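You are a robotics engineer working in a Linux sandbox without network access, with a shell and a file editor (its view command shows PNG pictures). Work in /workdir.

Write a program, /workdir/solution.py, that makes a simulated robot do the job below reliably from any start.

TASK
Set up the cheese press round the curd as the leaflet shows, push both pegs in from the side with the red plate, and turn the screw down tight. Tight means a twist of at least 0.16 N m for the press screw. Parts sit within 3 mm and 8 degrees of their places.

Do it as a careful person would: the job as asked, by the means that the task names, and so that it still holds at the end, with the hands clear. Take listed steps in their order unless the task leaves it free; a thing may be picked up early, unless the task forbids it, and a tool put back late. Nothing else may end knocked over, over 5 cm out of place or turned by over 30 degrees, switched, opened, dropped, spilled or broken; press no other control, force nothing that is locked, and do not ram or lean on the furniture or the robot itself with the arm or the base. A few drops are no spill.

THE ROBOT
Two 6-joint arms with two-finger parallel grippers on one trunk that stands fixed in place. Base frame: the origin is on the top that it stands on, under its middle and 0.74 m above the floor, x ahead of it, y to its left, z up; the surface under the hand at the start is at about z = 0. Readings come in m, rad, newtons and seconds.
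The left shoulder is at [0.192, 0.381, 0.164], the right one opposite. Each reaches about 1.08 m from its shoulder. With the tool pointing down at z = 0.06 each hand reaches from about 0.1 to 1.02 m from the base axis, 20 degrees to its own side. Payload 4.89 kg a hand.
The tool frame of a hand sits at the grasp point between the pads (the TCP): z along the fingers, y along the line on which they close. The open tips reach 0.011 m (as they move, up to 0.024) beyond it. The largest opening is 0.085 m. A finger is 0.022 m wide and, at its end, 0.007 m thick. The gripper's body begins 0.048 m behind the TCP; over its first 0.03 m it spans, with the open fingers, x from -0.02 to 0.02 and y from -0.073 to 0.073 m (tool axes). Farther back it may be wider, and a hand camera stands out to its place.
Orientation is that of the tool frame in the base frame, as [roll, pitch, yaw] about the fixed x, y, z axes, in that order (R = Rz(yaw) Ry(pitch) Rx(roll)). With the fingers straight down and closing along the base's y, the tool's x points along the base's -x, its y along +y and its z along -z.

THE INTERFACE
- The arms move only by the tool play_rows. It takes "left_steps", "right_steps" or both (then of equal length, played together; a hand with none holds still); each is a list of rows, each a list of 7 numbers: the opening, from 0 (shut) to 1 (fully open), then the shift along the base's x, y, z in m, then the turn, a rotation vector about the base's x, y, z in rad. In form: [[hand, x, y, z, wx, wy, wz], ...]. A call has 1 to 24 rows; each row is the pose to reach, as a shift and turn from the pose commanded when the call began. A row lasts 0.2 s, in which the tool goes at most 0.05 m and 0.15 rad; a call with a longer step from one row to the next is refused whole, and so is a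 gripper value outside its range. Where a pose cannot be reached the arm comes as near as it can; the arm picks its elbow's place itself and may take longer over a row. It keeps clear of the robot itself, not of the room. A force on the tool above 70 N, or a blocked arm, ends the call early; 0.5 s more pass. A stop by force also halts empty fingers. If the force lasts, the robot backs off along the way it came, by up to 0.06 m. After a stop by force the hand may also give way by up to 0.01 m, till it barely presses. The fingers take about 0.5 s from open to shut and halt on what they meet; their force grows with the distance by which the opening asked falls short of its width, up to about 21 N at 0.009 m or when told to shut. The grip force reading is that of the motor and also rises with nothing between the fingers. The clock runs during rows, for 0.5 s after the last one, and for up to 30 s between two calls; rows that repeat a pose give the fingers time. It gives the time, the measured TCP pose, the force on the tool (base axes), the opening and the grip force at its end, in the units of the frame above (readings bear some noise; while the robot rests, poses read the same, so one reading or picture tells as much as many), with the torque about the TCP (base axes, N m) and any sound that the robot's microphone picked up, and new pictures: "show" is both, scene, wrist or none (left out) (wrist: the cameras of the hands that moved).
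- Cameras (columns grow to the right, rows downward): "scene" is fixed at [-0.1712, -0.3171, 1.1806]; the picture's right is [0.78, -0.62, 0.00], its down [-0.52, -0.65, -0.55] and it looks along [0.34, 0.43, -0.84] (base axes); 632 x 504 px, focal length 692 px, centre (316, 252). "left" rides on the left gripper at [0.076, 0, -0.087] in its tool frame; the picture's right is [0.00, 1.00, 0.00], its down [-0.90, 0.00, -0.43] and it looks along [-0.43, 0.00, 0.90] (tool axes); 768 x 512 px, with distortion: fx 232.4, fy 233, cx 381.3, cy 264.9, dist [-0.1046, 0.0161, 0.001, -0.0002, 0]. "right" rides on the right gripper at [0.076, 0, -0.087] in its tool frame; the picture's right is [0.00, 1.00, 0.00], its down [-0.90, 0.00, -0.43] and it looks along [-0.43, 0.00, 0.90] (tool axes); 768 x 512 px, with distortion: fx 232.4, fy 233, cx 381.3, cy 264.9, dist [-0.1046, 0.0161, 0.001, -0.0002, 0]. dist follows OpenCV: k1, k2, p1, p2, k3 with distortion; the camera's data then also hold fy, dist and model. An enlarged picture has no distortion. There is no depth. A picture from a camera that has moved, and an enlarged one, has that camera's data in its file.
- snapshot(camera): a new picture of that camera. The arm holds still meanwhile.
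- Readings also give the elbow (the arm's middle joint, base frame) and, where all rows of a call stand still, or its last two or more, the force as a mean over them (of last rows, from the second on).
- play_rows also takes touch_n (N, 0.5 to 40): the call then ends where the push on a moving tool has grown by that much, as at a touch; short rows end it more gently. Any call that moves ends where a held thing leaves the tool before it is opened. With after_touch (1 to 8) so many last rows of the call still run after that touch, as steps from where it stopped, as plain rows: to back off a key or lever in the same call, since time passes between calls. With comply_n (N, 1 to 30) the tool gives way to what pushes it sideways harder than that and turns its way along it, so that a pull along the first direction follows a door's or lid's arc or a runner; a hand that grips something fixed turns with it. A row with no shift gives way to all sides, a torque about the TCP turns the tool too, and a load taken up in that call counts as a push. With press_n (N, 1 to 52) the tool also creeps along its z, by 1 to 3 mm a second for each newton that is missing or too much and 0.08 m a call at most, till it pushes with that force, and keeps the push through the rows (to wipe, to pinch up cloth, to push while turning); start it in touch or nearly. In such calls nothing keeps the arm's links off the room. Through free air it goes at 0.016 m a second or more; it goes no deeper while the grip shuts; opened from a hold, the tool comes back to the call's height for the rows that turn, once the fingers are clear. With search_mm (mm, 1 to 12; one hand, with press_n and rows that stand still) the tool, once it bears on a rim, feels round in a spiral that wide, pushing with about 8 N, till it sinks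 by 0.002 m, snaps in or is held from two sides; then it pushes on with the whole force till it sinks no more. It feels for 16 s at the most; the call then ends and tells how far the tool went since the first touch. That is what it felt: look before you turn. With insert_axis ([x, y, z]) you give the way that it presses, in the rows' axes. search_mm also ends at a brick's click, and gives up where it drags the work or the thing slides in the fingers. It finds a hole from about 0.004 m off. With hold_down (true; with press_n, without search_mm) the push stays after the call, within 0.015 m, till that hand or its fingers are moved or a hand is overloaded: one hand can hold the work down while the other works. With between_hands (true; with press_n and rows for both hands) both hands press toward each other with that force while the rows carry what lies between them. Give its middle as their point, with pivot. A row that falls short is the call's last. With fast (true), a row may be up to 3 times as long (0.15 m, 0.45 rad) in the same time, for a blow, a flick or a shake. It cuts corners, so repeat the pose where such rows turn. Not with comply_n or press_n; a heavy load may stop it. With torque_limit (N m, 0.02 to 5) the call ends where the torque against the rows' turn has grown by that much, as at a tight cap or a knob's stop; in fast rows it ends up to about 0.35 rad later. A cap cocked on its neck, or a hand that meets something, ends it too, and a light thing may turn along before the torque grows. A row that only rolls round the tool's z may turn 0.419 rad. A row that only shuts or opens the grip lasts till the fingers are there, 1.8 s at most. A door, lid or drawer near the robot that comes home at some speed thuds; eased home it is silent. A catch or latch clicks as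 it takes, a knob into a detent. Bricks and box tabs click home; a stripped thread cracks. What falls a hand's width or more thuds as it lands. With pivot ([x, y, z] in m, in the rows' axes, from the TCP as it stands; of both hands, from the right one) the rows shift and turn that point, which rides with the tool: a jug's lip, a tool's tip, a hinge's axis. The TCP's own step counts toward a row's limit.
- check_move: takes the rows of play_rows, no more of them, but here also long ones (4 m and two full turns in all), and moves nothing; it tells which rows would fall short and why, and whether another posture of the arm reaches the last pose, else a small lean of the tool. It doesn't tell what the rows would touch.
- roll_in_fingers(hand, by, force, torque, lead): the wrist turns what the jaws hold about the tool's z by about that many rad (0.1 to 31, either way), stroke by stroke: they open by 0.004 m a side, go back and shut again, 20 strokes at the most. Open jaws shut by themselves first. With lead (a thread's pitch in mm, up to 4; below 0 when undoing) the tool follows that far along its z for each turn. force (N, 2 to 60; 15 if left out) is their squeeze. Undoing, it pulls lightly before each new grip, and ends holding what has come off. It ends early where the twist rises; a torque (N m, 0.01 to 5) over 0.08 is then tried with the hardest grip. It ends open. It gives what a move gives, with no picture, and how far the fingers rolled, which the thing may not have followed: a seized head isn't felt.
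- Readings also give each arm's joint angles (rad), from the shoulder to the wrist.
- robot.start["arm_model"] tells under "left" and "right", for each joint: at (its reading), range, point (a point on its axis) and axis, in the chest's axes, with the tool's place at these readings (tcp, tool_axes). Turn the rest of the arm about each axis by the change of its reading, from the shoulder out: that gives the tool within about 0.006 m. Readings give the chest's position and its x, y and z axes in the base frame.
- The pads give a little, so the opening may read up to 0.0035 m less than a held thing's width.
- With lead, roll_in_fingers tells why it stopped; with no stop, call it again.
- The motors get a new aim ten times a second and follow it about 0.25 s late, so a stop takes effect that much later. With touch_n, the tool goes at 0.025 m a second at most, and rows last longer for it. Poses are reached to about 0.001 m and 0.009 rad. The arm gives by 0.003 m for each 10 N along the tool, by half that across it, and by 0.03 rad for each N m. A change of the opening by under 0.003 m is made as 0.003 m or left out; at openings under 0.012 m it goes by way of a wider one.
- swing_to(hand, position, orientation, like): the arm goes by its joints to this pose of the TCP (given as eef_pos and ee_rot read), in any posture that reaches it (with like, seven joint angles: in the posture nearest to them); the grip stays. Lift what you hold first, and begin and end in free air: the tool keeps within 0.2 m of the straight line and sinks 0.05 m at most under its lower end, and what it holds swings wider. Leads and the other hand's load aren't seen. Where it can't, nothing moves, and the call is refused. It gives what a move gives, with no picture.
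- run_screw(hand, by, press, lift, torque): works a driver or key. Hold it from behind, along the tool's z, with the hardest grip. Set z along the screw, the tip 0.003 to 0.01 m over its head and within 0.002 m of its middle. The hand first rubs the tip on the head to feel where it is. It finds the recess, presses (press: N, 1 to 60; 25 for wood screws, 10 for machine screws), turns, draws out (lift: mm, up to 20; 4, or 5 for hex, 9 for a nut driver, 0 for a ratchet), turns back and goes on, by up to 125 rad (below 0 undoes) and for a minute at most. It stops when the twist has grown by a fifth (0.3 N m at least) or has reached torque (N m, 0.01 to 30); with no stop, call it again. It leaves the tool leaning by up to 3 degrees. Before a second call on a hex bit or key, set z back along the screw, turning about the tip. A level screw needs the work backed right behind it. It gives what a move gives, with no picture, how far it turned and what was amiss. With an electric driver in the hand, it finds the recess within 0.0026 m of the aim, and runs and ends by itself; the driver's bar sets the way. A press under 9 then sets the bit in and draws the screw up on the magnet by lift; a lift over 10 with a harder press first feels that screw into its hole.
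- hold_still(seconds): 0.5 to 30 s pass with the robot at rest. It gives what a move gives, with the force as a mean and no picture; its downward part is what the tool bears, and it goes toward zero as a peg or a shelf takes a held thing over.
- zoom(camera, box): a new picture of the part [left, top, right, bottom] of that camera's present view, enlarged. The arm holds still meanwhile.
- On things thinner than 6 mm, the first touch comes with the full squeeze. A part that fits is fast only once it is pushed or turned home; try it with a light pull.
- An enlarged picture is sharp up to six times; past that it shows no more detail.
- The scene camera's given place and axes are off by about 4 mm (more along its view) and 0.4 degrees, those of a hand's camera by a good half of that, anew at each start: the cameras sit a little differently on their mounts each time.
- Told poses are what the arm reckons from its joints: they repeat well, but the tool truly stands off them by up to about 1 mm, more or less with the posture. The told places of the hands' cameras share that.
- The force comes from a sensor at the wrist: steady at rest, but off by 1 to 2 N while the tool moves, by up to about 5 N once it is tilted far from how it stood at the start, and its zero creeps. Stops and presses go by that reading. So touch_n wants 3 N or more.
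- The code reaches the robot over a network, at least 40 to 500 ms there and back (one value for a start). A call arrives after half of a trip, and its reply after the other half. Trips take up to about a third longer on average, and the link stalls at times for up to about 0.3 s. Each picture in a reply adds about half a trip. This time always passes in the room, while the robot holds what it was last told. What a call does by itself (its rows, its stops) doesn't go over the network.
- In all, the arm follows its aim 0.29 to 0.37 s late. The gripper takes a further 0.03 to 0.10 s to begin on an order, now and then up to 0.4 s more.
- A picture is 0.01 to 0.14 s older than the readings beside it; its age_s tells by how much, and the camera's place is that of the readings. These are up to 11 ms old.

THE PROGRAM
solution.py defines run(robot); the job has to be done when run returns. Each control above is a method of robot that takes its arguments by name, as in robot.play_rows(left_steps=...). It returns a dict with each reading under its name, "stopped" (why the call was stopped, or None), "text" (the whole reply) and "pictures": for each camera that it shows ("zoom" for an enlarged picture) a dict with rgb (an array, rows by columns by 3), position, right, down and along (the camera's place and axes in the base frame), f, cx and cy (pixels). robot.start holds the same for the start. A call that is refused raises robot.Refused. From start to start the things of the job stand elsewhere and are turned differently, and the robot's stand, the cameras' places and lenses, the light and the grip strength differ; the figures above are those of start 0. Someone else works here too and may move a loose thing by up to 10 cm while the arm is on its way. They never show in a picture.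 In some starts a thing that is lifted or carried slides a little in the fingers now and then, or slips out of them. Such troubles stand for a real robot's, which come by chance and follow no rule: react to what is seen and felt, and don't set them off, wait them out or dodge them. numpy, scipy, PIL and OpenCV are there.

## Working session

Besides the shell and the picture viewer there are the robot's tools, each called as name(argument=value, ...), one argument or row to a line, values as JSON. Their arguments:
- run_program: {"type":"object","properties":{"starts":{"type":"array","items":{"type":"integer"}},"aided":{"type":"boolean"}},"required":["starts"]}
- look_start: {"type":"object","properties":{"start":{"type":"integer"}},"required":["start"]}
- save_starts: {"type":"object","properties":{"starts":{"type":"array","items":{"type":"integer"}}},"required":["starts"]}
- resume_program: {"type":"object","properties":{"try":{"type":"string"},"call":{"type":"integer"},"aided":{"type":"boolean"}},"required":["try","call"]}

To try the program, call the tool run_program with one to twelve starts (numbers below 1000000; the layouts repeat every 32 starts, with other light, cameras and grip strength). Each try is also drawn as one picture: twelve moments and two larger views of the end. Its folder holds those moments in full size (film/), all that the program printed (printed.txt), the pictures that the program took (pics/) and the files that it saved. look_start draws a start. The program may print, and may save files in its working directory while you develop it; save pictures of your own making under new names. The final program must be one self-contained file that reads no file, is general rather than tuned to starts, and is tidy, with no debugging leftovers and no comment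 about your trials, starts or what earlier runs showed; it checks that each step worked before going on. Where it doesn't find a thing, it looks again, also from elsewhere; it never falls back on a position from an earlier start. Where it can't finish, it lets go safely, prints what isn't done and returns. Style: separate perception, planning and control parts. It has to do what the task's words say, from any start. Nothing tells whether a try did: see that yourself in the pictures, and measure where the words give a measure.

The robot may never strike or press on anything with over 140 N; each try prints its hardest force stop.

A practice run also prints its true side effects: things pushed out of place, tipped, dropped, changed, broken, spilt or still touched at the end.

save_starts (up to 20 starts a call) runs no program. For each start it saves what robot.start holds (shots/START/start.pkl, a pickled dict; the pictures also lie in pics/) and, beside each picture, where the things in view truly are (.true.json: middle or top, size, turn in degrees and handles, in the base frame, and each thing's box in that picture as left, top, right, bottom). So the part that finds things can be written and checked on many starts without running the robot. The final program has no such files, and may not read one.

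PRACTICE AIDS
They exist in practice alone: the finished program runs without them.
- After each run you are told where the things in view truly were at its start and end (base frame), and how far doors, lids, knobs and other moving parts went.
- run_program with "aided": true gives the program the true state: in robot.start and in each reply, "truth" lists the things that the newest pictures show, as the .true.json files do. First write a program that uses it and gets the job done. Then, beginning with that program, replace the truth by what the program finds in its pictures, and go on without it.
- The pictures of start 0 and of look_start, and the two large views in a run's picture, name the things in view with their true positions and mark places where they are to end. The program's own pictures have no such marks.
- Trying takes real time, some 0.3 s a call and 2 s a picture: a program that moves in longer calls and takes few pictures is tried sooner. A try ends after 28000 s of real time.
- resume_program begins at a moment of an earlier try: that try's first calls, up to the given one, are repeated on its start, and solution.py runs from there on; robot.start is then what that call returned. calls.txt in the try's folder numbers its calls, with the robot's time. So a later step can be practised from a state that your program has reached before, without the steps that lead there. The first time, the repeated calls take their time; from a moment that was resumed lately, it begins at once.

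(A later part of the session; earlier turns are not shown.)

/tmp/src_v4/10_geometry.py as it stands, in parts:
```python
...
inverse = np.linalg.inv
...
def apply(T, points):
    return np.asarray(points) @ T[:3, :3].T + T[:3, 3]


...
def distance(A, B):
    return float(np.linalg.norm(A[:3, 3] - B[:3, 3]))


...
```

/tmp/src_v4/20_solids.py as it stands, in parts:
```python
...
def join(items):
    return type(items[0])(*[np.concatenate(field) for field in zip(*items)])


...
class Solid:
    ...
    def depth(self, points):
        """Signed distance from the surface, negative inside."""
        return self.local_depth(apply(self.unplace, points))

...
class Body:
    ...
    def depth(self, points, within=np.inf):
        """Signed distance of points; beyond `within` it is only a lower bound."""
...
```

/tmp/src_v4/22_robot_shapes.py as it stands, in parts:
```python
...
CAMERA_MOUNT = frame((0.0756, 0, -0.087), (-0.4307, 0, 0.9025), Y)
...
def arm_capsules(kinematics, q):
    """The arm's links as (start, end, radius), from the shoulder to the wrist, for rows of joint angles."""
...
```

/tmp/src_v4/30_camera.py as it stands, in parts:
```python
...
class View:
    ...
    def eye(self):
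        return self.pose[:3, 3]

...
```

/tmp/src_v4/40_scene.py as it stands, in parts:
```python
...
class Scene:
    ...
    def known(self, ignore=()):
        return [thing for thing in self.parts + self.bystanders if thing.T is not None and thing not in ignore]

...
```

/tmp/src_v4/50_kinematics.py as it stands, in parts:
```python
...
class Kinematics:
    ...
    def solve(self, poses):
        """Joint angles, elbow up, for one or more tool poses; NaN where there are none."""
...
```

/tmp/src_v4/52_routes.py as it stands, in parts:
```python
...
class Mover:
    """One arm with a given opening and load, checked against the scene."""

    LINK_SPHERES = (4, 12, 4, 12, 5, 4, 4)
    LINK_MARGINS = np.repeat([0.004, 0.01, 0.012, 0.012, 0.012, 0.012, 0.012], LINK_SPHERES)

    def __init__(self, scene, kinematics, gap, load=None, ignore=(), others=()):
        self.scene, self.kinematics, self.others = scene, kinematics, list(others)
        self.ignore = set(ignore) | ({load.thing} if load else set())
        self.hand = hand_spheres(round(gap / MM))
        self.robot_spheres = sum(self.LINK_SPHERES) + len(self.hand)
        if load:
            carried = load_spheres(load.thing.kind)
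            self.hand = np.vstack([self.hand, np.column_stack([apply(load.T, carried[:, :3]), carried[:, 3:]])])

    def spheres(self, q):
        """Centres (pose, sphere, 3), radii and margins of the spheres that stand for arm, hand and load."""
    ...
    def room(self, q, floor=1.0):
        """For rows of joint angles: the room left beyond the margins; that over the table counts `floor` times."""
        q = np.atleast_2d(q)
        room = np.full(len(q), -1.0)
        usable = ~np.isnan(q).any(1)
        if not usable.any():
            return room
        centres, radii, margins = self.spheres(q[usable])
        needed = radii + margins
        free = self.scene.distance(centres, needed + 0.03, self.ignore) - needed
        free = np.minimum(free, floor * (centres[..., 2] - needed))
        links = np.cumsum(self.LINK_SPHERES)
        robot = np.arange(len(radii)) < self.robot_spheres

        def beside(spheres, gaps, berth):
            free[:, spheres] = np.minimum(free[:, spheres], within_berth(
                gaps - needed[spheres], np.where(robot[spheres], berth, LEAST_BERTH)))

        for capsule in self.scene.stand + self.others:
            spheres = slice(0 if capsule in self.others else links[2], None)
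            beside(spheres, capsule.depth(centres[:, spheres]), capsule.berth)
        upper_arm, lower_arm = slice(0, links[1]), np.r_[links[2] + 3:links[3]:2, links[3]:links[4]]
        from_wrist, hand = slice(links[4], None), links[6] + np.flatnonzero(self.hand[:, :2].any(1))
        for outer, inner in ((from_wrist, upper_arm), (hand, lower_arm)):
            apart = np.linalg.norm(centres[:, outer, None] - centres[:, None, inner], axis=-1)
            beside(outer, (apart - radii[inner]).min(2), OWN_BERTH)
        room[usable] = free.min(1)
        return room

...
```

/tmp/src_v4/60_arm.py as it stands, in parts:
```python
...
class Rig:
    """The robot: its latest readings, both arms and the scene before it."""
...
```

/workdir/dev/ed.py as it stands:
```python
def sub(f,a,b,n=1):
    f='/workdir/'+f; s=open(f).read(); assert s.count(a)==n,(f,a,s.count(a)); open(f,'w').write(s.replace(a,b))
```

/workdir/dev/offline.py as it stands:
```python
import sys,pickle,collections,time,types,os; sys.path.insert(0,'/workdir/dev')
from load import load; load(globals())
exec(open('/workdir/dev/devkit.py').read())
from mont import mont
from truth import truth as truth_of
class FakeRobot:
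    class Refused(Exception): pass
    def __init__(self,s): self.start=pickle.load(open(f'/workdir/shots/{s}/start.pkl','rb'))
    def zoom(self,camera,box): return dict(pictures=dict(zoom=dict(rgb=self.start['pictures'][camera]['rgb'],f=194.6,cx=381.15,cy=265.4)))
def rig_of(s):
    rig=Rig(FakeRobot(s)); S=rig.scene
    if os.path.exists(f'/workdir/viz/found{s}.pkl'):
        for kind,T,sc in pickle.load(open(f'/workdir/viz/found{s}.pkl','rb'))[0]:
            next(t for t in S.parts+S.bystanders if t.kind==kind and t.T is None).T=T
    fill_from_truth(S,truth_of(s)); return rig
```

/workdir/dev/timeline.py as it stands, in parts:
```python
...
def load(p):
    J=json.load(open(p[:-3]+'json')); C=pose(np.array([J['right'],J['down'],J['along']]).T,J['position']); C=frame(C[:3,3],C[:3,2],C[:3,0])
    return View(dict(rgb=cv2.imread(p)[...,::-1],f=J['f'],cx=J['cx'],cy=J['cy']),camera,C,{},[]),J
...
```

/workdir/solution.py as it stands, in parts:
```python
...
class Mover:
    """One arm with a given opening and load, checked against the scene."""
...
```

```bash
cd /workdir
grep -n "blocked" -B12 -A8 runs/067_start357/calls.txt | cut -c1-260; head -c 600 runs/067_start357/calls.txt; ls runs/067_start357/film
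```

```text
1 0.1 s zoom
2 0.4 s zoom
3 6.0 s play_rows
4 7.6 s play_rows
5 7.8 s zoom
6 13.0 s play_rows
7 14.9 s play_rows
8 15.0 s zoom
9 17.0 s play_rows
10 17.2 s zoom
11 31.7 s play_rows
12 37.1 s play_rows
13 38.5 s play_rows
14 38.6 s zoom
15 40.9 s play_rows
16 41.0 s zoom
17 43.2 s play_rows
18 43.3 s zoom
19 45.7 s play_rows
20 45.9 s zoom
21 48.9 s play_rows
22 49.0 s zoom
23 51.4 s play_rows
24 51.6 s zoom
25 54.0 s play_rows
26 54.1 s zoom
27 57.2 s play_rows
28 62.0 s play_rows
29 62.1 s zoom
30 64.2 s play_rows
31 64.3 s zoom
32 69.8 s play_rows
33 69.9 s zoom
34 72.3 s play_rows
35 72.5 s00_0s.png
01_49s.png
02_75s.png
03_145s.png
04_222s.png
05_338s.png
06_430s.png
07_614s.png
08_847s.png
09_1100s.png
10_1225s.png
11_1421s.png
```

View /workdir/runs/067_start357/film.png

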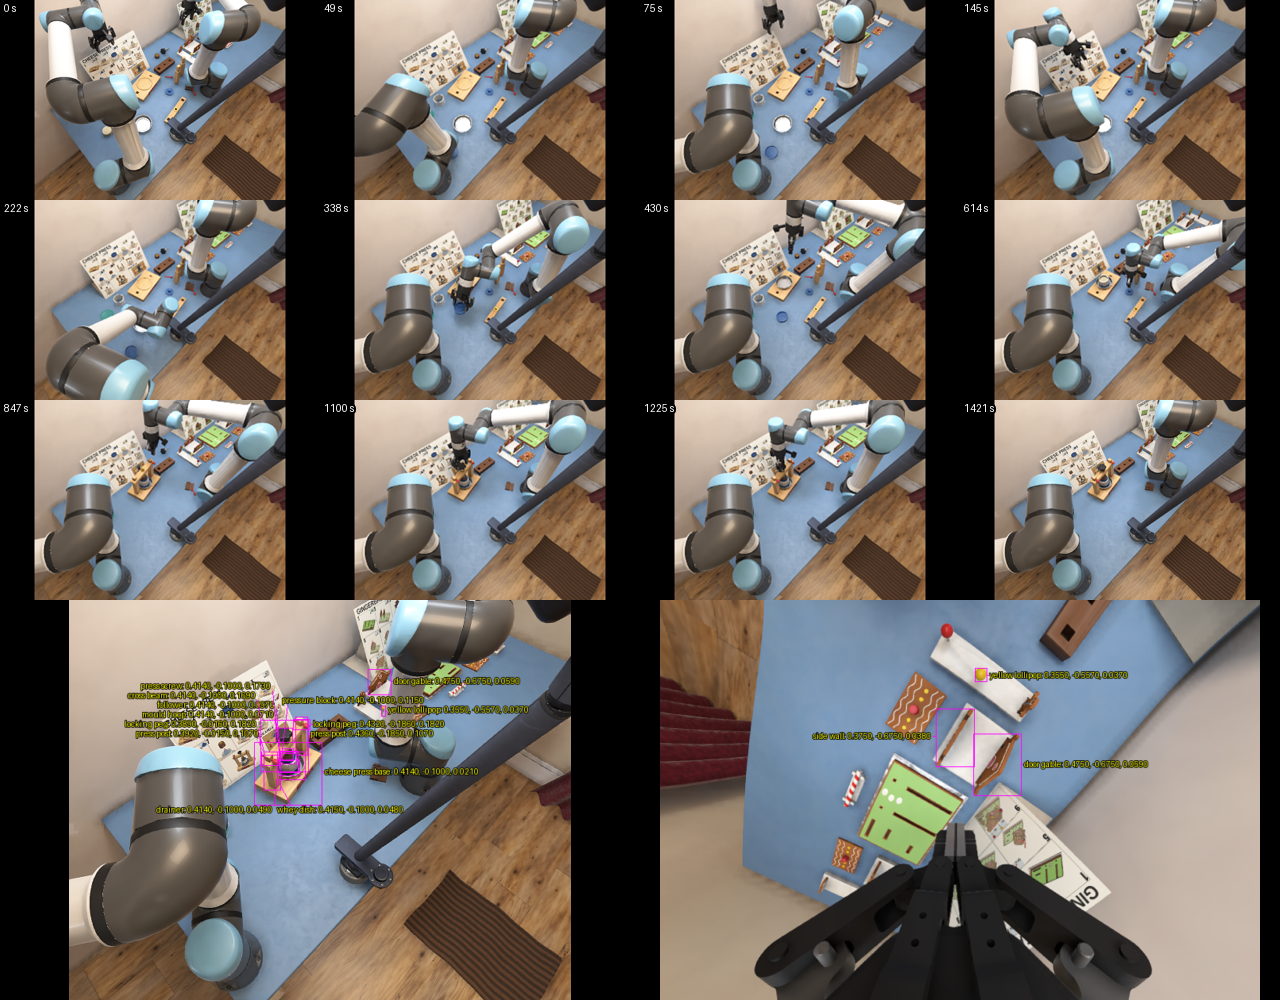

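```bash
cd /workdir && python - <<'EOF'
import json,glob,os,numpy as np
d='runs/067_start357'
calls=[l.split() for l in open(d+'/calls.txt')]
z=[c for c in calls if c[-1]=='zoom']
pics=sorted(glob.glob(d+'/pics/*_zoom.json'),key=lambda p:int(os.path.basename(p).split('_')[0]))
print(len(z),len(pics)); print(open(pics[0]).read()[:600])
for c,p in zip(z,pics):
    j=json.load(open(p))
    if float(c[1])>700 and float(c[1])<1110: print(c[0],c[1],os.path.basename(p)[:4],np.round(j['position'],3),np.round(j['along'],2),round(j['f']))
EOF
```

```text
172 172
{"position": [0.4847, 0.0247, 0.4408], "right": [0.0014, 1.0, -0.0001], "down": [0.903, -0.0013, 0.4297], "along": [0.4297, -0.0007, -0.903], "f": 259.5, "cx": 380.2, "cy": 353.9, "age_s": 0.035}
302 706.6 342_ [ 0.233 -0.324  0.325] [ 0.36 -0.23 -0.9 ] 698
304 711.8 344_ [ 0.454 -0.258  0.327] [-0.11  0.41 -0.9 ] 1358
305 712.0 345_ [ 0.454 -0.258  0.327] [-0.1   0.41 -0.9 ] 641
307 714.1 347_ [ 0.455 -0.258  0.307] [-0.1   0.41 -0.9 ] 1366
308 714.4 348_ [ 0.455 -0.258  0.307] [-0.1   0.41 -0.9 ] 648
314 725.6 355_ [ 0.456 -0.26   0.35 ] [-0.11  0.43 -0.9 ] 1157
317 731.4 358_ [ 0.195 -0.282  0.341] [ 0.42 -0.02 -0.91] 1090
318 731.7 359_ [ 0.195 -0.282  0.341] [ 0.42 -0.02 -0.91] 260
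320 735.1 361_ [ 0.195 -0.282  0.3  ] [ 0.43 -0.02 -0.9 ] 825
321 735.4 362_ [ 0.195 -0.282  0.3  ] [ 0.43 -0.02 -0.9 ] 260
327 746.0 368_ [ 0.195 -0.281  0.325] [ 0.42 -0.02 -0.91] 695
330 753.9 371_ [ 0.412 -0.088  0.327] [-0.1   0.42 -0.9 ] 1366
331 754.1 372_ [ 0.412 -0.088  0.327] [-0.1   0.42 -0.9 ] 282
333 756.1 374_ [ 0.412 -0.086  0.307] [-0.1   0.41 -0.91] 1359
334 756.4 375_ [ 0.412 -0.086  0.307] [-0.11  0.41 -0.91] 275
340 768.0 382_ [ 0.412 -0.089  0.35 ] [-0.11  0.42 -0.9 ] 1165
343 772.8 385_ [ 0.133 -0.186  0.19 ] [-0.08  0.43 -0.9 ] 327
345 774.7 387_ [ 0.132 -0.184  0.151] [-0.07  0.42 -0.9 ] 261
351 784.2 393_ [ 0.132 -0.184  0.176] [-0.08  0.42 -0.9 ] 223
353 788.0 395_ [ 0.433 -0.173  0.344] [-0.11  0.42 -0.9 ] 223
354 788.3 396_ [ 0.433 -0.173  0.344] [-0.11  0.42 -0.9 ] 234
356 790.3 398_ [ 0.434 -0.173  0.326] [-0.11  0.42 -0.9 ] 223
357 790.6 399_ [ 0.434 -0.173  0.326] [-0.11  0.42 -0.9 ] 235
364 805.3 407_ [ 0.434 -0.173  0.344] [-0.11  0.42 -0.9 ] 341
367 814.9 410_ [ 0.282 -0.335  0.199] [ 0.27  0.19 -0.94] 1322
369 816.9 412_ [ 0.279 -0.337  0.159] [ 0.27  0.19 -0.94] 1114
375 826.5 418_ [ 0.276 -0.339  0.184] [ 0.27  0.19 -0.94] 1024
377 829.2 420_ [ 0.275 -0.226  0.292] [ 0.41  0.11 -0.91] 1188
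378 829.5 421_ [ 0.275 -0.226  0.292] [ 0.41  0.11 -0.91] 716
380 831.5 423_ [ 0.293 -0.223  0.293] [ 0.4   0.12 -0.91] 1281
381 831.8 424_ [ 0.293 -0.223  0.293] [ 0.4   0.12 -0.91] 650
387 844.5 430_ [ 0.337 -0.212  0.369] [ 0.4   0.11 -0.91] 1370
388 844.8 431_ [ 0.337 -0.212  0.369] [ 0.4   0.11 -0.91] 1015
397 864.2 441_ [ 0.418 -0.189  0.372] [-0.28 -0.17 -0.95] 724
408 938.2 453_ [ 0.018 -0.184  0.14 ] [ 0.53 -0.61 -0.59] 1370
410 940.2 456_ [ 0.023 -0.208  0.108] [ 0.53 -0.59 -0.61] 1313
416 949.6 462_ [ 0.028 -0.225  0.138] [ 0.53 -0.59 -0.61] 1361
418 953.5 464_ [ 0.198 -0.054  0.252] [ 0.78  0.11 -0.62] 1354
419 953.7 465_ [ 0.198 -0.054  0.252] [ 0.78  0.11 -0.62] 560
421 956.1 467_ [ 0.2   -0.052  0.265] [ 0.71  0.08 -0.7 ] 1347
422 956.3 468_ [ 0.2   -0.052  0.265] [ 0.71  0.08 -0.7 ] 613
424 958.7 470_ [ 0.219 -0.047  0.264] [ 0.71  0.08 -0.7 ] 1333
425 958.9 471_ [ 0.219 -0.047  0.264] [ 0.71  0.08 -0.7 ] 558
431 971.7 477_ [ 0.234 -0.032  0.335] [ 0.71  0.07 -0.7 ] 1372
432 972.0 478_ [ 0.234 -0.032  0.335] [ 0.71  0.07 -0.7 ] 1080
440 990.1 487_ [ 0.374 -0.018  0.373] [-0.2  -0.26 -0.95] 783
445 1007.6 492_ [ 0.558 -0.418  0.215] [ 0.02 -0.1  -0.99] 729
447 1009.7 494_ [ 0.563 -0.438  0.181] [ 0.01 -0.09 -1.  ] 596
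453 1019.6 500_ [ 0.565 -0.457  0.211] [ 0.02 -0.09 -1.  ] 612
457 1029.5 504_ [ 0.45  -0.218  0.306] [-0.26  0.91 -0.33] 951
458 1029.8 505_ [ 0.45  -0.218  0.306] [-0.26  0.91 -0.33] 283
459 1030.0 506_ [ 0.45  -0.218  0.306] [-0.26  0.91 -0.33] 615
461 1033.3 508_ [ 0.45  -0.218  0.285] [-0.26  0.91 -0.33] 1058
462 1033.5 509_ [ 0.45  -0.218  0.285] [-0.26  0.91 -0.33] 266
463 1033.8 510_ [ 0.45  -0.218  0.285] [-0.26  0.91 -0.33] 615
470 1049.2 518_ [ 0.464 -0.27   0.287] [-0.26  0.91 -0.33] 781
472 1055.3 520_ [0.288 0.033 0.434] [ 0.07 -0.54 -0.84] 456
476 1068.4 524_ [ 0.414 -0.098  0.481] [-0.24 -0.22 -0.95] 533
478 1070.5 526_ [ 0.534 -0.238  0.434] [-0.53  0.13 -0.83] 444
481 1081.2 529_ [ 0.292 -0.209  0.443] [ 0.03  0.45 -0.89] 465
484 1093.0 532_ [ 0.49  -0.098  0.389] [-0.43  0.   -0.9 ] 952
485 1093.2 533_ [ 0.49  -0.098  0.389] [-0.43  0.   -0.9 ] 673
```

```bash
cd /workdir && python - <<'EOF'
import json,glob,os,numpy as np
d='runs/067_start357'
calls=[l.split() for l in open(d+'/calls.txt')]
z=[c for c in calls if c[-1]=='zoom']
pics=sorted(glob.glob(d+'/pics/*_zoom.json'),key=lambda p:int(os.path.basename(p).split('_')[0]))
last=0
for c,p in zip(z,pics):
    j=json.load(open(p))
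    if 100<float(c[1])<=700: print(c[0],c[1],np.round(j['position'],3),np.round(j['along'],2),round(j['f']))
print(*[' '.join(c[:2]) for c in calls[395:412]],sep=' | ')
EOF
grep -h "== \|TROUBLE" runs/*_start5/log.txt runs/*_start133/log.txt runs/*_start101/log.txt runs/*_start165/log.txt 2>/dev/null | grep "peg\|TROU" | cut -c1-200 | tail -20
```

```text
50 129.8 [ 0.422 -0.11   0.291] [-0.31 -0.13 -0.94] 495
52 133.7 [ 0.282 -0.184  0.277] [ 0.23  0.53 -0.81] 404
56 148.9 [0.571 0.014 0.337] [-0.58 -0.02 -0.81] 519
58 153.3 [ 0.422 -0.111  0.29 ] [ 0.07  0.35 -0.94] 340
59 153.5 [ 0.422 -0.111  0.29 ] [ 0.07  0.35 -0.94] 576
64 168.2 [ 0.424 -0.089  0.291] [-0.01 -0.36 -0.93] 358
66 171.2 [ 0.516 -0.22   0.278] [-0.56  0.17 -0.81] 483
70 183.9 [0.306 0.014 0.277] [ 0.1  -0.58 -0.81] 439
72 187.9 [ 0.424 -0.09   0.292] [-0.27  0.19 -0.94] 348
73 188.1 [ 0.424 -0.09   0.292] [-0.27  0.19 -0.94] 582
78 219.7 [0.065 0.119 0.188] [ 0.46 -0.23 -0.86] 577
80 221.8 [0.074 0.127 0.151] [ 0.47 -0.22 -0.85] 479
86 231.4 [0.085 0.132 0.176] [ 0.47 -0.23 -0.85] 528
88 235.2 [ 0.297 -0.107  0.182] [ 0.52 -0.1  -0.85] 534
89 235.4 [ 0.297 -0.107  0.182] [ 0.52 -0.1  -0.85] 284
90 236.2 [ 0.297 -0.107  0.182] [ 0.52 -0.1  -0.85] 260
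92 242.1 [ 0.297 -0.107  0.162] [ 0.53 -0.09 -0.84] 539
93 242.3 [ 0.297 -0.107  0.162] [ 0.53 -0.09 -0.84] 257
94 243.1 [ 0.297 -0.107  0.162] [ 0.53 -0.09 -0.84] 260
100 255.6 [ 0.278 -0.126  0.222] [ 0.53 -0.09 -0.84] 616
106 298.1 [0.077 0.129 0.129] [ 0.22  0.79 -0.57] 1014
108 300.0 [0.082 0.149 0.094] [ 0.21  0.79 -0.57] 855
114 309.4 [0.086 0.167 0.118] [ 0.21  0.79 -0.57] 865
118 321.5 [ 0.384 -0.208  0.133] [ 0.23  0.79 -0.57] 724
119 321.7 [ 0.384 -0.208  0.134] [ 0.23  0.79 -0.57] 282
121 324.2 [ 0.384 -0.209  0.114] [ 0.22  0.79 -0.57] 827
122 324.4 [ 0.384 -0.209  0.114] [ 0.22  0.79 -0.57] 282
137 365.0 [0.398 0.172 0.342] [-0.54  0.06 -0.84] 443
139 367.6 [ 0.308 -0.044  0.36 ] [-0.31  0.58 -0.76] 433
143 381.4 [ 0.154 -0.12   0.319] [ 0.08  0.76 -0.64] 398
147 394.8 [0.232 0.097 0.458] [ 0.25  0.19 -0.95] 663
151 417.3 [0.295 0.03  0.419] [ 0.07 -0.55 -0.83] 456
155 430.5 [ 0.419 -0.104  0.465] [-0.25 -0.21 -0.95] 525
157 432.7 [ 0.536 -0.243  0.419] [-0.53  0.14 -0.83] 443
160 443.2 [ 0.295 -0.212  0.427] [ 0.04  0.45 -0.89] 471
165 480.2 [0.188 0.135 0.187] [ 0.3 -0.3 -0.9] 882
167 482.2 [0.188 0.134 0.147] [ 0.3 -0.3 -0.9] 712
173 491.7 [0.187 0.134 0.171] [ 0.31 -0.31 -0.9 ] 692
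176 497.5 [ 0.362 -0.044  0.182] [ 0.3  -0.31 -0.9 ] 658
177 497.8 [ 0.362 -0.044  0.182] [ 0.3  -0.31 -0.9 ] 251
179 500.2 [ 0.362 -0.045  0.162] [ 0.3  -0.31 -0.9 ] 680
180 500.4 [ 0.362 -0.045  0.162] [ 0.3  -0.31 -0.9 ] 231
186 509.9 [ 0.361 -0.043  0.227] [ 0.3  -0.32 -0.9 ] 932
189 519.0 [0.24  0.298 0.197] [ 0.43 -0.   -0.9 ] 1115
191 521.0 [0.24  0.298 0.158] [ 0.43 -0.   -0.9 ] 912
192 521.3 [0.24  0.298 0.158] [ 0.43 -0.   -0.9 ] 260
198 531.3 [0.239 0.298 0.183] [ 0.43 -0.   -0.9 ] 721
202 541.6 [ 0.362 -0.045  0.207] [ 0.29 -0.3  -0.91] 762
203 541.9 [ 0.362 -0.045  0.207] [ 0.29 -0.3  -0.91] 285
205 544.8 [ 0.362 -0.044  0.185] [ 0.29 -0.31 -0.9 ] 788
206 545.0 [ 0.362 -0.044  0.185] [ 0.29 -0.31 -0.9 ] 256
212 555.5 [ 0.361 -0.045  0.243] [ 0.3  -0.31 -0.9 ] 1283
218 573.3 [0.385 0.058 0.205] [ 0.3   0.31 -0.9 ] 769
219 573.6 [0.385 0.058 0.206] [ 0.3   0.31 -0.9 ] 260
221 576.5 [0.383 0.058 0.166] [ 0.31  0.3  -0.9 ] 604
222 576.8 [0.383 0.058 0.166] [ 0.31  0.3  -0.9 ] 260
228 587.2 [0.384 0.058 0.19 ] [ 0.3  0.3 -0.9] 579
231 591.9 [ 0.348 -0.135  0.236] [ 0.37  0.21 -0.9 ] 705
232 592.1 [ 0.348 -0.135  0.236] [ 0.37  0.21 -0.9 ] 370
234 595.4 [ 0.348 -0.136  0.215] [ 0.37  0.21 -0.9 ] 682
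235 595.6 [ 0.348 -0.136  0.215] [ 0.37  0.21 -0.9 ] 364
241 609.5 [ 0.349 -0.136  0.25 ] [ 0.37  0.21 -0.9 ] 800
244 614.3 [ 0.188 -0.229  0.201] [ 0.37  0.22 -0.9 ] 929
246 616.2 [ 0.187 -0.229  0.159] [ 0.37  0.21 -0.9 ] 756
252 625.7 [ 0.187 -0.23   0.184] [ 0.37  0.21 -0.9 ] 919
255 630.1 [ 0.348 -0.136  0.246] [ 0.38  0.21 -0.9 ] 868
256 630.4 [ 0.348 -0.136  0.246] [ 0.38  0.21 -0.9 ] 481
257 631.0 [ 0.348 -0.136  0.246] [ 0.38  0.21 -0.9 ] 260
259 637.0 [ 0.348 -0.137  0.228] [ 0.38  0.21 -0.9 ] 901
260 637.2 [ 0.348 -0.137  0.228] [ 0.38  0.21 -0.9 ] 475
261 637.8 [ 0.348 -0.137  0.228] [ 0.38  0.21 -0.9 ] 260
267 651.5 [ 0.348 -0.135  0.28 ] [ 0.38  0.21 -0.9 ] 993
270 658.5 [ 0.502 -0.339  0.19 ] [ 0.37 -0.22 -0.9 ] 1223
272 660.4 [ 0.502 -0.338  0.15 ] [ 0.37 -0.22 -0.9 ] 995
278 670.0 [ 0.502 -0.338  0.176] [ 0.37 -0.22 -0.9 ] 974
281 676.9 [ 0.341 -0.118  0.255] [ 0.42  0.1  -0.9 ] 871
282 677.1 [ 0.341 -0.118  0.255] [ 0.42  0.1  -0.9 ] 544
284 679.2 [ 0.341 -0.118  0.234] [ 0.42  0.11 -0.9 ] 904
285 679.5 [ 0.341 -0.118  0.234] [ 0.42  0.11 -0.9 ] 534
291 689.9 [ 0.34  -0.118  0.29 ] [ 0.42  0.11 -0.9 ] 1302
294 694.9 [ 0.231 -0.324  0.34 ] [ 0.37 -0.23 -0.9 ] 1104
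296 696.9 [ 0.232 -0.324  0.3  ] [ 0.36 -0.23 -0.9 ] 844
396 864.1 | 397 864.2 | 398 880.0 | 399 881.9 | 400 893.0 | 401 895.0 | 402 897.0 | 403 901.4 | 404 929.5 | 405 931.5 | 406 933.1 | 407 938.1 | 408 938.2 | 409 940.0 | 410 940.2 | 411 941.6 | 412 944.4
[374 855s c319] TROUBLE the left arm could not go all the way
[375 858s c351] == peg peg left cost 9.00 g1.50 w16/34 tilt 43 side -1 at [ 0.128 -0.314  0.011] park -2.1
[383 900s c352] TROUBLE the left arm could not go all the way
[384 904s c379] == peg peg left cost 10.42 g3.15 w16/23 tilt 27 side -1 at [ 0.13  -0.315  0.01 ] park -2.1
[397 953s c381] TROUBLE the peg slipped out of the left hand
[411 992s c397] == peg peg right cost 1.92 g0.35 w16/34 tilt 14 side -1 at [ 0.316 -0.124  0.008] park -1.0
[303 625s c145] == peg peg right cost 3.40 g0.00 w16/34 tilt 6 side 1 at [ 0.35  -0.288  0.006] park -1.0
[345 693s c159] == peg peg left cost 5.59 g0.70 w16/34 tilt 44 side -1 at [ 0.131 -0.314  0.011] park -1.0
[355 731s c165] TROUBLE the left arm could not go all the way
[356 734s c180] == peg peg left cost 4.89 g0.35 w16/34 tilt 23 side -1 at [ 0.128 -0.313  0.011] park -2.1
[365 762s c181] TROUBLE the left arm could not go all the way
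[366 767s c209] == peg peg left cost 8.08 g1.15 w16/34 tilt 23 side -1 at [ 0.129 -0.314  0.011] park -2.1
[375 811s c211] TROUBLE the left arm could not go all the way
[376 815s c241] == peg peg left cost 13.34 g1.20 w16/23 tilt 43 side -1 at [ 0.131 -0.315  0.009] park -1.0
[385 862s c242] TROUBLE the left arm could not go all the way
[386 865s c271] == peg peg left cost 12.52 g0.85 w16/23 tilt 23 side -1 at [ 0.128 -0.313  0.011] park -2.1
[394 902s c271] TROUBLE the left arm could not go all the way
[395 907s c300] == peg peg left cost 12.58 g3.29 w8/15 tilt 44 side None at [ 0.13  -0.314  0.011] park -2.1
[419 975s c303] == peg peg right cost 2.73 g0.35 w16/34 tilt 26 side -1 at [ 0.259 -0.2    0.006] park -1.0
[457 1047s c315] TROUBLE the peg does not seem to sit right
```

```bash
cd /workdir && sed -n 114,138p runs/067_start357/calls.txt | tr '\n' '|'; echo; cat > /tmp/b357.py <<'EOF'
exec(open('/workdir/dev/offline.py').read())
import json,glob
d='/workdir/runs/067_start357'
calls=[l.split() for l in open(d+'/calls.txt')]
z=[c for c in calls if c[-1]=='zoom']
pics=sorted(glob.glob(d+'/pics/*_zoom.json'),key=lambda p:int(os.path.basename(p).split('_')[0]))
rig=Rig(FakeRobot(5)); arm=rig.arms[1]; np.set_printoptions(precision=3,suppress=True)
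for c,p in zip(z,pics):
    if c[0] in ('114','118','122'):
        j=json.load(open(p)); C=np.eye(4); C[:3,:3]=np.array([j['right'],j['down'],j['along']]).T; C[:3,3]=j['position']
        T=C@inverse(CAMERA_MOUNT); q=arm.kinematics.solve(T); print(c,p,T[:3,3],T[:3,2],q)
        for cap in arm_capsules(arm.kinematics,q): print('  ',np.ravel(cap[0]),np.ravel(cap[1]),cap[2])
EOF
python /tmp/b357.py; cat src/50_kinematics.py | sed -n 1,86p
```

```text
114 309.4 s zoom|115 316.5 s play_rows|116 319.7 s play_rows|117 321.3 s play_rows|118 321.5 s zoom|119 321.7 s zoom|120 324.1 s play_rows|121 324.2 s zoom|122 324.4 s zoom|123 326.7 s play_rows|124 329.1 s play_rows|125 330.1 s play_rows|126 332.6 s play_rows|127 338.4 s play_rows|128 340.1 s play_rows|129 345.7 s play_rows|130 347.4 s play_rows|131 349.0 s play_rows|132 351.0 s play_rows|133 352.9 s play_rows|134 359.4 s play_rows|135 360.8 s play_rows|136 364.9 s play_rows|137 365.0 s zoom|138 367.5 s play_rows|
['114', '309.4', 's', 'zoom'] /workdir/runs/067_start357/pics/140_zoom.json [0.115 0.272 0.08 ] [ 0.13   0.478 -0.868] [ 1.296  0.523  1.887  2.928  1.566 -0.01 ]
   [ 0.012 -0.407  0.164] [-0.092 -0.377  0.164] 0.062
   [-0.073 -0.383  0.164] [-0.015 -0.178  0.532] 0.052
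   [ 0.098 -0.21   0.532] [-0.032 -0.174  0.532] 0.06
   [ 0.118 -0.216  0.532] [0.189 0.036 0.241] 0.042
   [0.203 0.032 0.241] [0.083 0.066 0.241] 0.042
   [0.057 0.064 0.236] [0.083 0.156 0.29 ] 0.042
   [0.081 0.147 0.308] [0.094 0.197 0.216] 0.042
['118', '321.5', 's', 'zoom'] /workdir/runs/067_start357/pics/145_zoom.json [ 0.413 -0.103  0.096] [ 0.14   0.479 -0.866] [ 0.2    0.036  2.443  2.74   1.113 -1.037]
   [ 0.05  -0.371  0.164] [ 0.029 -0.265  0.164] 0.062
   [ 0.033 -0.285  0.164] [ 0.048 -0.282  0.589] 0.052
   [ 0.071 -0.397  0.589] [ 0.044 -0.265  0.589] 0.06
   [ 0.075 -0.417  0.589] [ 0.311 -0.369  0.28 ] 0.042
   [ 0.314 -0.384  0.28 ] [ 0.29  -0.261  0.28 ] 0.042
   [ 0.275 -0.24   0.277] [ 0.379 -0.219  0.305] 0.042
   [ 0.377 -0.228  0.323] [ 0.391 -0.178  0.232] 0.042
['122', '324.4', 's', 'zoom'] /workdir/runs/067_start357/pics/149_zoom.json [ 0.414 -0.104  0.076] [ 0.133  0.473 -0.871] [ 0.199  0.093  2.457  2.802  1.117 -1.041]
   [ 0.05  -0.371  0.164] [ 0.029 -0.265  0.164] 0.062
   [ 0.033 -0.285  0.164] [ 0.071 -0.277  0.587] 0.052
   [ 0.095 -0.393  0.587] [ 0.068 -0.26   0.587] 0.06
   [ 0.099 -0.412  0.587] [ 0.313 -0.369  0.262] 0.042
   [ 0.316 -0.384  0.262] [ 0.291 -0.261  0.262] 0.042
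   [ 0.277 -0.24   0.259] [ 0.381 -0.219  0.286] 0.042
   [ 0.379 -0.228  0.304] [ 0.393 -0.179  0.212] 0.042
# ======================================================================================
# Planning: kinematics
# ======================================================================================


class Kinematics:
    """Closed-form kinematics of one arm; the left arm is the mirror image of the right."""

    JOINTS = [0, 1, 3, 4, 5, 6]

    def __init__(self, model, chest):
        point = np.array(model["point"])[self.JOINTS] + chest
        axis = np.array(model["axis"])[self.JOINTS]
        self.mirror = np.array([1.0, np.sign(axis[0, 2]), 1.0])
        self.limits = np.array(model["range"])[self.JOINTS] + [0.04, -0.04]
        self.base = point[0]
        across = axis[1] * self.mirror[1]
        self.shoulder_offset, self.wrist_offset = (point[[1, 4]] - self.base) @ across
        self.upper_arm = np.linalg.norm(np.cross(point[2] - point[1], across))
        self.forearm = np.linalg.norm(np.cross(point[3] - point[2], across))
        self.wrist = abs((point[5] - point[4]) @ axis[4])
        self.hand = abs((np.array(model["tcp"]) + chest - point[4]) @ axis[5])

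    def chain(self, q):
        """For rows of joint angles: named points and directions of the arm, and the tool's poses."""
        q = np.atleast_2d(q)
        cos, sin = (lambda a: np.cos(a)[:, None]), (lambda a: np.sin(a)[:, None])
        out, side = cos(q[:, 0]) * X + sin(q[:, 0]) * Y, cos(q[:, 0]) * Y - sin(q[:, 0]) * X
        pitch, lean = q[:, 1] + q[:, 2] - q[:, 3], q[:, 4] - np.pi / 2
        link = cos(pitch) * out - sin(pitch) * Z
        tool_z = -cos(lean) * (sin(pitch) * out + cos(pitch) * Z) - sin(lean) * side
        tool_x = -cos(q[:, 5]) * link - sin(q[:, 5]) * np.cross(tool_z, link)
        elbow = self.upper_arm * (sin(q[:, 1]) * out + cos(q[:, 1]) * Z)
        wrist = elbow + self.forearm * (sin(q[:, 1] + q[:, 2]) * out + cos(q[:, 1] + q[:, 2]) * Z)
        knuckle = wrist + self.wrist_offset * side + self.wrist * link
        side, link, tool_z, tool_x, elbow, wrist, knuckle = (
            v * self.mirror for v in (side, link, tool_z, tool_x, elbow, wrist, knuckle))
        T = np.tile(np.eye(4), (len(q), 1, 1))
        T[:, :3] = np.stack([tool_x, np.cross(tool_z, tool_x), tool_z, self.base + knuckle + self.hand * tool_z], -1)
        return dict(side=side, link=link, elbow=self.base + elbow, wrist=self.base + wrist,
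                    knuckle=self.base + knuckle, tool=T)

    def forward(self, q):
        return self.chain(q)["tool"][0]

    def solve(self, poses):
        """Joint angles, elbow up, for one or more tool poses; NaN where there are none."""
        T = np.reshape(poses, (-1, 4, 4))
        tool_x, tool_z = T[:, :3, 0] * self.mirror, T[:, :3, 2] * self.mirror
        knuckle = (T[:, :3, 3] - self.base) * self.mirror - self.hand * tool_z
        dot = lambda a, b: np.sum(a * b, -1)
        with np.errstate(invalid="ignore", divide="ignore"):
            pan = wrap(np.arctan2(knuckle[:, 1], knuckle[:, 0])
                       - np.arcsin(self.wrist_offset / np.hypot(knuckle[:, 0], knuckle[:, 1])))
            out = np.outer(np.cos(pan), X) + np.outer(np.sin(pan), Y)
            lean = np.arcsin(np.clip(-dot(tool_z, np.cross(Z, out)), -1, 1))
            pitch = np.arctan2(-dot(tool_z, out), -tool_z[:, 2])
            link = np.cos(pitch)[:, None] * out - np.outer(np.sin(pitch), Z)
            wrist = knuckle - self.wrist * link
            roll = np.arctan2(-dot(tool_x, np.cross(tool_z, link)), -dot(tool_x, link))
        q = self.from_polar(np.column_stack([pan, dot(wrist, out), wrist[:, 2], pitch, lean, roll]))
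        return q if np.ndim(poses) == 3 else q[0]

    def to_polar(self, q):
        """A posture as pan, the wrist's reach and height, and the hand's pitch, lean and roll."""
        lengths, angles = np.array([self.upper_arm, self.forearm]), np.array([q[1], q[1] + q[2]])
        return np.array([q[0], lengths @ np.sin(angles), lengths @ np.cos(angles), q[1] + q[2] - q[3],
                         q[4] - np.pi / 2, q[5]])

    def from_polar(self, rows):
        pan, far, high, pitch, lean, roll = rows.T
        with np.errstate(invalid="ignore"):
            elbow = np.arccos((far ** 2 + high ** 2 - self.upper_arm ** 2 - self.forearm ** 2)
                              / (2 * self.upper_arm * self.forearm))
            shoulder = np.arctan2(far, high) - np.arctan2(self.forearm * np.sin(elbow),
                                                          self.upper_arm + self.forearm * np.cos(elbow))
            q = np.column_stack([pan, shoulder, elbow, shoulder + elbow - pitch, lean + np.pi / 2, roll])
            allowed = np.all((q > self.limits[:, 0]) & (q < self.limits[:, 1]), 1) & (np.abs(pan) < 2.2)
            regular = (elbow > 0.3) & (elbow < 2.76) & (np.abs(lean) < 1.25) & (far + self.wrist * np.cos(pitch) > 0.09)
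        q[~(allowed & regular)] = np.nan
        return q

    def sweep(self, a, b):
        """Closely spaced joint angles from one polar posture to another."""
        travel = np.abs(b - a) @ [max(a[1], b[1]) + 0.2, 1, 1, 0.35, 0.35, 0.12]
        return self.from_polar(a + np.linspace(0, 1, int(travel / 0.012) + 2)[:, None] * (b - a))
```

```bash
cd /workdir && ls dev; grep -l "was blocked" runs/*/log.txt runs/*/printed.txt 2>/dev/null | tr '\n' ' '; echo; grep -h "was blocked" runs/*/log.txt runs/*/printed.txt | grep -o "blocked ([^)]*)" | sort | uniq -c; cat > /tmp/near.py <<'EOF'
exec(open('/workdir/dev/replay.py').read())
rig=Rig(FakeRobot(0)); S=rig.scene; things=S.parts+S.bystanders; out={k:[] for k in range(7)}
for f in sorted(glob.glob('/workdir/runs/0[4-6]*/looks.pkl')):
    best={k:(9,) for k in range(7)}
    with open(f,'rb') as fh:
        while True:
            try: l=pickle.load(fh)
            except Exception: break
            if len(l['things'])!=len(things) or l['n']<90: continue
            for t,v in zip(things,l['things']): t.T,t.held,t.fitted,t.side=v
            rig.state.update(l['state']); arm=next(a for a in rig.arms if a.name==l['arm'])
            for k,(a,b,r) in enumerate(arm_capsules(arm.kinematics,arm.joints)):
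                pts=np.linspace(np.ravel(a),np.ravel(b),12)
                for t in S.known():
                    if t.kind in('post','beam','screw','peg') and np.linalg.norm(pts-t.middle,axis=1).min()<t.body.radius+0.09:
                        d=t.body.depth(apply(inverse(t.T),pts)); best[k]=min(best[k],(round(float(d.min())*1000),int(d.argmin()),t.kind,f.split('/')[-2],l['n'])) if best[k][0]!=9 else (round(float(d.min())*1000),int(d.argmin()),t.kind,f.split('/')[-2],l['n'])
    for k in best:
        if len(best[k])>1: out[k].append(best[k])
for k in out: print(k,*sorted(out[k])[:7],sep='\n   ')
EOF
timeout 550 python /tmp/near.py
```

```text
__pycache__
askew.py
build.py
cam18.pkl
cams2.pkl
clear_fit.py
cols.pkl
corner.py
devkit.py
dims.py
draw.py
drop.py
ed.py
exp1.py
exp2.py
exp3.py
exp4.py
exp5.py
exp6.py
exp7.py
exphead.py
expkit.py
kin_test.py
load.py
m15.py
m7.py
mc.py
mc_draw.py
mc_hooks.py
measure.py
mock.py
mont.py
offline.py
plain.py
plan_test.py
probes.py
qlib.py
replay.py
rest_test.py
ride.py
rz.py
screw_views.py
screwfit.py
shape.py
spy.py
stock.py
sum.sh
surv.py
t.py
t2.py
t3.py
t4.py
timeline.py
truth.py
twice.py
why.py
why2.py
runs/035_start6/log.txt runs/021_start15/printed.txt runs/021_start9/printed.txt runs/035_start6/printed.txt runs/067_start357/printed.txt 
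      1 blocked (forearm on something outside)
      2 blocked (hand on something outside)
      3 blocked (upper arm on something outside)
0
   (89, 11, 'post', '041_start98', 174)
   (91, 11, 'post', '058_start2', 214)
   (104, 11, 'post', '052_start53', 258)
   (107, 11, 'post', '058_start27', 390)
   (110, 11, 'beam', '063_start14', 460)
   (112, 11, 'post', '041_start111', 284)
   (113, 11, 'beam', '058_start14', 451)
1
   (109, 0, 'post', '041_start98', 174)
   (110, 0, 'post', '058_start2', 232)
   (111, 2, 'post', '052_start53', 397)
   (124, 3, 'post', '063_start21', 214)
   (126, 0, 'post', '058_start27', 390)
   (130, 0, 'beam', '063_start14', 460)
   (131, 2, 'beam', '058_start14', 802)
2
3
   (73, 11, 'post', '040_start101', 121)
   (74, 11, 'post', '043_start102', 781)
   (80, 11, 'beam', '066_start242', 353)
   (86, 11, 'beam', '058_start18', 529)
   (88, 11, 'beam', '066_start306', 352)
   (89, 11, 'beam', '041_start114', 533)
   (89, 11, 'peg', '058_start14', 483)
4
   (68, 5, 'post', '043_start102', 781)
   (69, 0, 'post', '040_start101', 121)
   (75, 0, 'beam', '066_start242', 353)
   (75, 0, 'peg', '058_start14', 483)
   (80, 0, 'beam', '066_start338', 372)
   (81, 0, 'beam', '058_start18', 529)
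   (83, 0, 'beam', '041_start114', 533)
5
   (74, 11, 'post', '058_start4', 347)
   (75, 11, 'post', '058_start0', 182)
   (77, 11, 'post', '040_start100', 249)
   (77, 11, 'post', '040_start96', 240)
   (77, 11, 'post', '047_start100', 253)
   (81, 11, 'beam', '041_start106', 391)
   (89, 0, 'post', '041_start114', 574)
6
   (59, 11, 'peg', '063_start21', 338)
   (59, 11, 'post', '041_start112', 114)
   (67, 11, 'post', '063_start1', 92)
   (69, 7, 'post', '058_start0', 182)
   (69, 11, 'post', '040_start97', 90)
   (70, 7, 'post', '040_start96', 240)
   (71, 5, 'post', '058_start4', 347)
```

```bash
cd /workdir && cat dev/plan_test.py; cat dev/offline.py; ls shots | tr '\n' ' '; cat > /tmp/e3.py <<'EOF'
exec(open('/workdir/dev/ed.py').read())
sub('src/52_routes.py', '''0.012, 0.012], LINK_SPHERES)
''', '''0.012, 0.012], LINK_SPHERES)

    # Forearm and wrist keep this much further from things other than the robot.
    LINK_BULK = np.repeat([0, 0, 0, 0.014, 0.006, 0.006, 0], LINK_SPHERES)
''')
sub('src/52_routes.py', '''        free = np.minimum(free, floor * (centres[..., 2] - needed))
        links = np.cumsum(self.LINK_SPHERES)
''', '''        links = np.cumsum(self.LINK_SPHERES)
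        free[:, :links[-1]] -= self.LINK_BULK
        free = np.minimum(free, floor * (centres[..., 2] - needed))
''')
EOF
python /tmp/e3.py; python dev/build.py
```

```text
exec(open('/workdir/dev/offline.py').read())
def setq(arm,q):
    a=np.array(arm.rig.state[arm.name+'_joint angles'],float); a[Kinematics.JOINTS]=q; arm.rig.state[arm.name+'_joint angles']=a
for s in map(int,sys.argv[1:]):
    rig=rig_of(s); S=rig.scene; out=[]; t0=time.time()
    for arm in rig.arms: setq(arm,arm.parking())
    for kind in KIT[1:]:
      for k in range(4):
        t1=time.time(); P=plan_step(rig,kind,[]); dt=time.time()-t1
        if P is None:
            th=[t for t in S.parts if t.kind==kind and not t.fitted][0]; out.append(f'[{kind} {"FAIL" if th.T is not None else "unseen"} {dt:.0f}s]'); pl=open_places(S,kind)[0]
        else:
            th,pl=P.thing,P.place
            if P.cost>2.2 or pl.side is None or P.parking[0]<-1.4: out.append(f'{th.kind}{"(stage)" if pl.side is None else ""}:{P.arm.name[0]}{P.cost:.1f}/g{P.grasp.cost:.1f}/t{np.degrees(np.arccos(-P.tool[2,2])):.0f}/p{P.parking[0]:.1f}/{dt:.0f}s')
        th.T=pl.T
        if pl.side is not None: th.fitted=True; th.side=pl.side; break
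    print(s,'%.0fs'%(time.time()-t0),*out,flush=True)
import sys,pickle,collections,time,types,os; sys.path.insert(0,'/workdir/dev')
from load import load; load(globals())
exec(open('/workdir/dev/devkit.py').read())
from mont import mont
from truth import truth as truth_of
class FakeRobot:
    class Refused(Exception): pass
    def __init__(self,s): self.start=pickle.load(open(f'/workdir/shots/{s}/start.pkl','rb'))
    def zoom(self,camera,box): return dict(pictures=dict(zoom=dict(rgb=self.start['pictures'][camera]['rgb'],f=194.6,cx=381.15,cy=265.4)))
def rig_of(s):
    rig=Rig(FakeRobot(s)); S=rig.scene
    if os.path.exists(f'/workdir/viz/found{s}.pkl'):
        for kind,T,sc in pickle.load(open(f'/workdir/viz/found{s}.pkl','rb'))[0]:
            next(t for t in S.parts+S.bystanders if t.kind==kind and t.T is None).T=T
    fill_from_truth(S,truth_of(s)); return rig
0 1 10 11 12 13 14 15 16 17 18 19 2 3 4 5 6 7 8 9 3289 lines
```

```bash
cd /workdir && cat > /tmp/e4.py <<'EOF'
exec(open('/workdir/dev/ed.py').read())
sub('src/52_routes.py', '''        needed = radii + margins
        free = self.scene.distance(centres, needed + 0.03, self.ignore) - needed
        links = np.cumsum(self.LINK_SPHERES)
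        free[:, :links[-1]] -= self.LINK_BULK
        free = np.minimum(free, floor * (centres[..., 2] - needed))
''', '''        needed = radii + margins
        kept = needed + np.append(self.LINK_BULK, np.zeros(len(self.hand)))
        free = self.scene.distance(centres, kept + 0.03, self.ignore) - kept
        free = np.minimum(free, floor * (centres[..., 2] - needed))
        links = np.cumsum(self.LINK_SPHERES)
''')
EOF
python /tmp/e4.py; python dev/build.py; cat dev/load.py; sed 's#^for s in map#import os\nif os.environ.get("OLD"): Mover.LINK_BULK=Mover.LINK_BULK*0\nfor s in map#' dev/plan_test.py > /tmp/pt.py; export OMP_NUM_THREADS=1 OPENBLAS_NUM_THREADS=1; (OLD=1 timeout 560 python /tmp/pt.py $(seq 0 19) > /tmp/pt_old.txt 2>&1 &) ; timeout 560 python /tmp/pt.py $(seq 0 19) > /tmp/pt_new.txt 2>&1; sleep 5; diff <(sed -E 's#/?[0-9]+s##g' /tmp/pt_old.txt) <(sed -E 's#/?[0-9]+s##g' /tmp/pt_new.txt); wc -l /tmp/pt_*.txt; grep -c FAIL /tmp/pt_*.txt
```

```text
3289 lines
import glob,sys,os
def load(ns, upto=99, root='/workdir/src'):
    for f in sorted(glob.glob(root+'/*.py')):
        if int(os.path.basename(f)[:2])<=upto:
            exec(compile(open(f).read(),f,'exec'),ns)
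6c6
< 5  drainer:l5.4/g1.1/t30/p-1.0 curd:l2.3/g0.0/t0/p-1.0 peg:r3.3/g0.0/t5/p-1.0 peg:l5.5/g0.7/t35/p-1.0
---
> 5  drainer:r6.0/g1.1/t30/p-1.0 curd:l2.3/g0.0/t0/p-1.0 peg:r3.3/g0.0/t5/p-1.0 peg:l5.5/g0.7/t35/p-1.0
8c8
< 7  drainer:l4.1/g0.9/t15/p-1.0
---
> 7  drainer:l4.2/g0.9/t15/p-1.0
13,14c13,14
< 12  drainer:l3.5/g0.3/t7/p-1.0 curd:r2.3/g0.0/t0/p-1.0 follower:l3.1/g0.3/t20/p-1.0 post:l3.4/g1.3/t30/p-1.0 peg:r3.1/g1.1/t14/p-1.0
< 13  drainer:l4.1/g0.9/t15/p-1.0 curd:l2.2/g0.0/t0/p-1.0 beam:l4.2/g1.5/t0/p-1.0
---
> 12  drainer:l3.5/g0.3/t7/p-1.0 curd:r2.3/g0.0/t0/p-1.0 follower:r3.2/g0.8/t45/p-1.0 post:l3.4/g1.3/t30/p-1.0 peg:r3.1/g1.1/t14/p-1.0
> 13  drainer:l4.1/g0.9/t15/p-1.0 curd:l2.2/g0.0/t0/p-1.0 beam:l4.2/g1.5/t0/p-1.0 peg:l2.4/g0.3/t15/p-1.0
  16 /tmp/pt_new.txt
  16 /tmp/pt_old.txt
  32 total
/tmp/pt_new.txt:0
/tmp/pt_old.txt:0
```

```bash
cd /workdir && python /tmp/lint.py; cp solution.py /tmp/final_v5.py; rm -rf /tmp/src_v5; cp -r src /tmp/src_v5
```

```text
unused arg limbs eye
unused arg limbs spacing
unused arg depth within
max len 130 0 72
```

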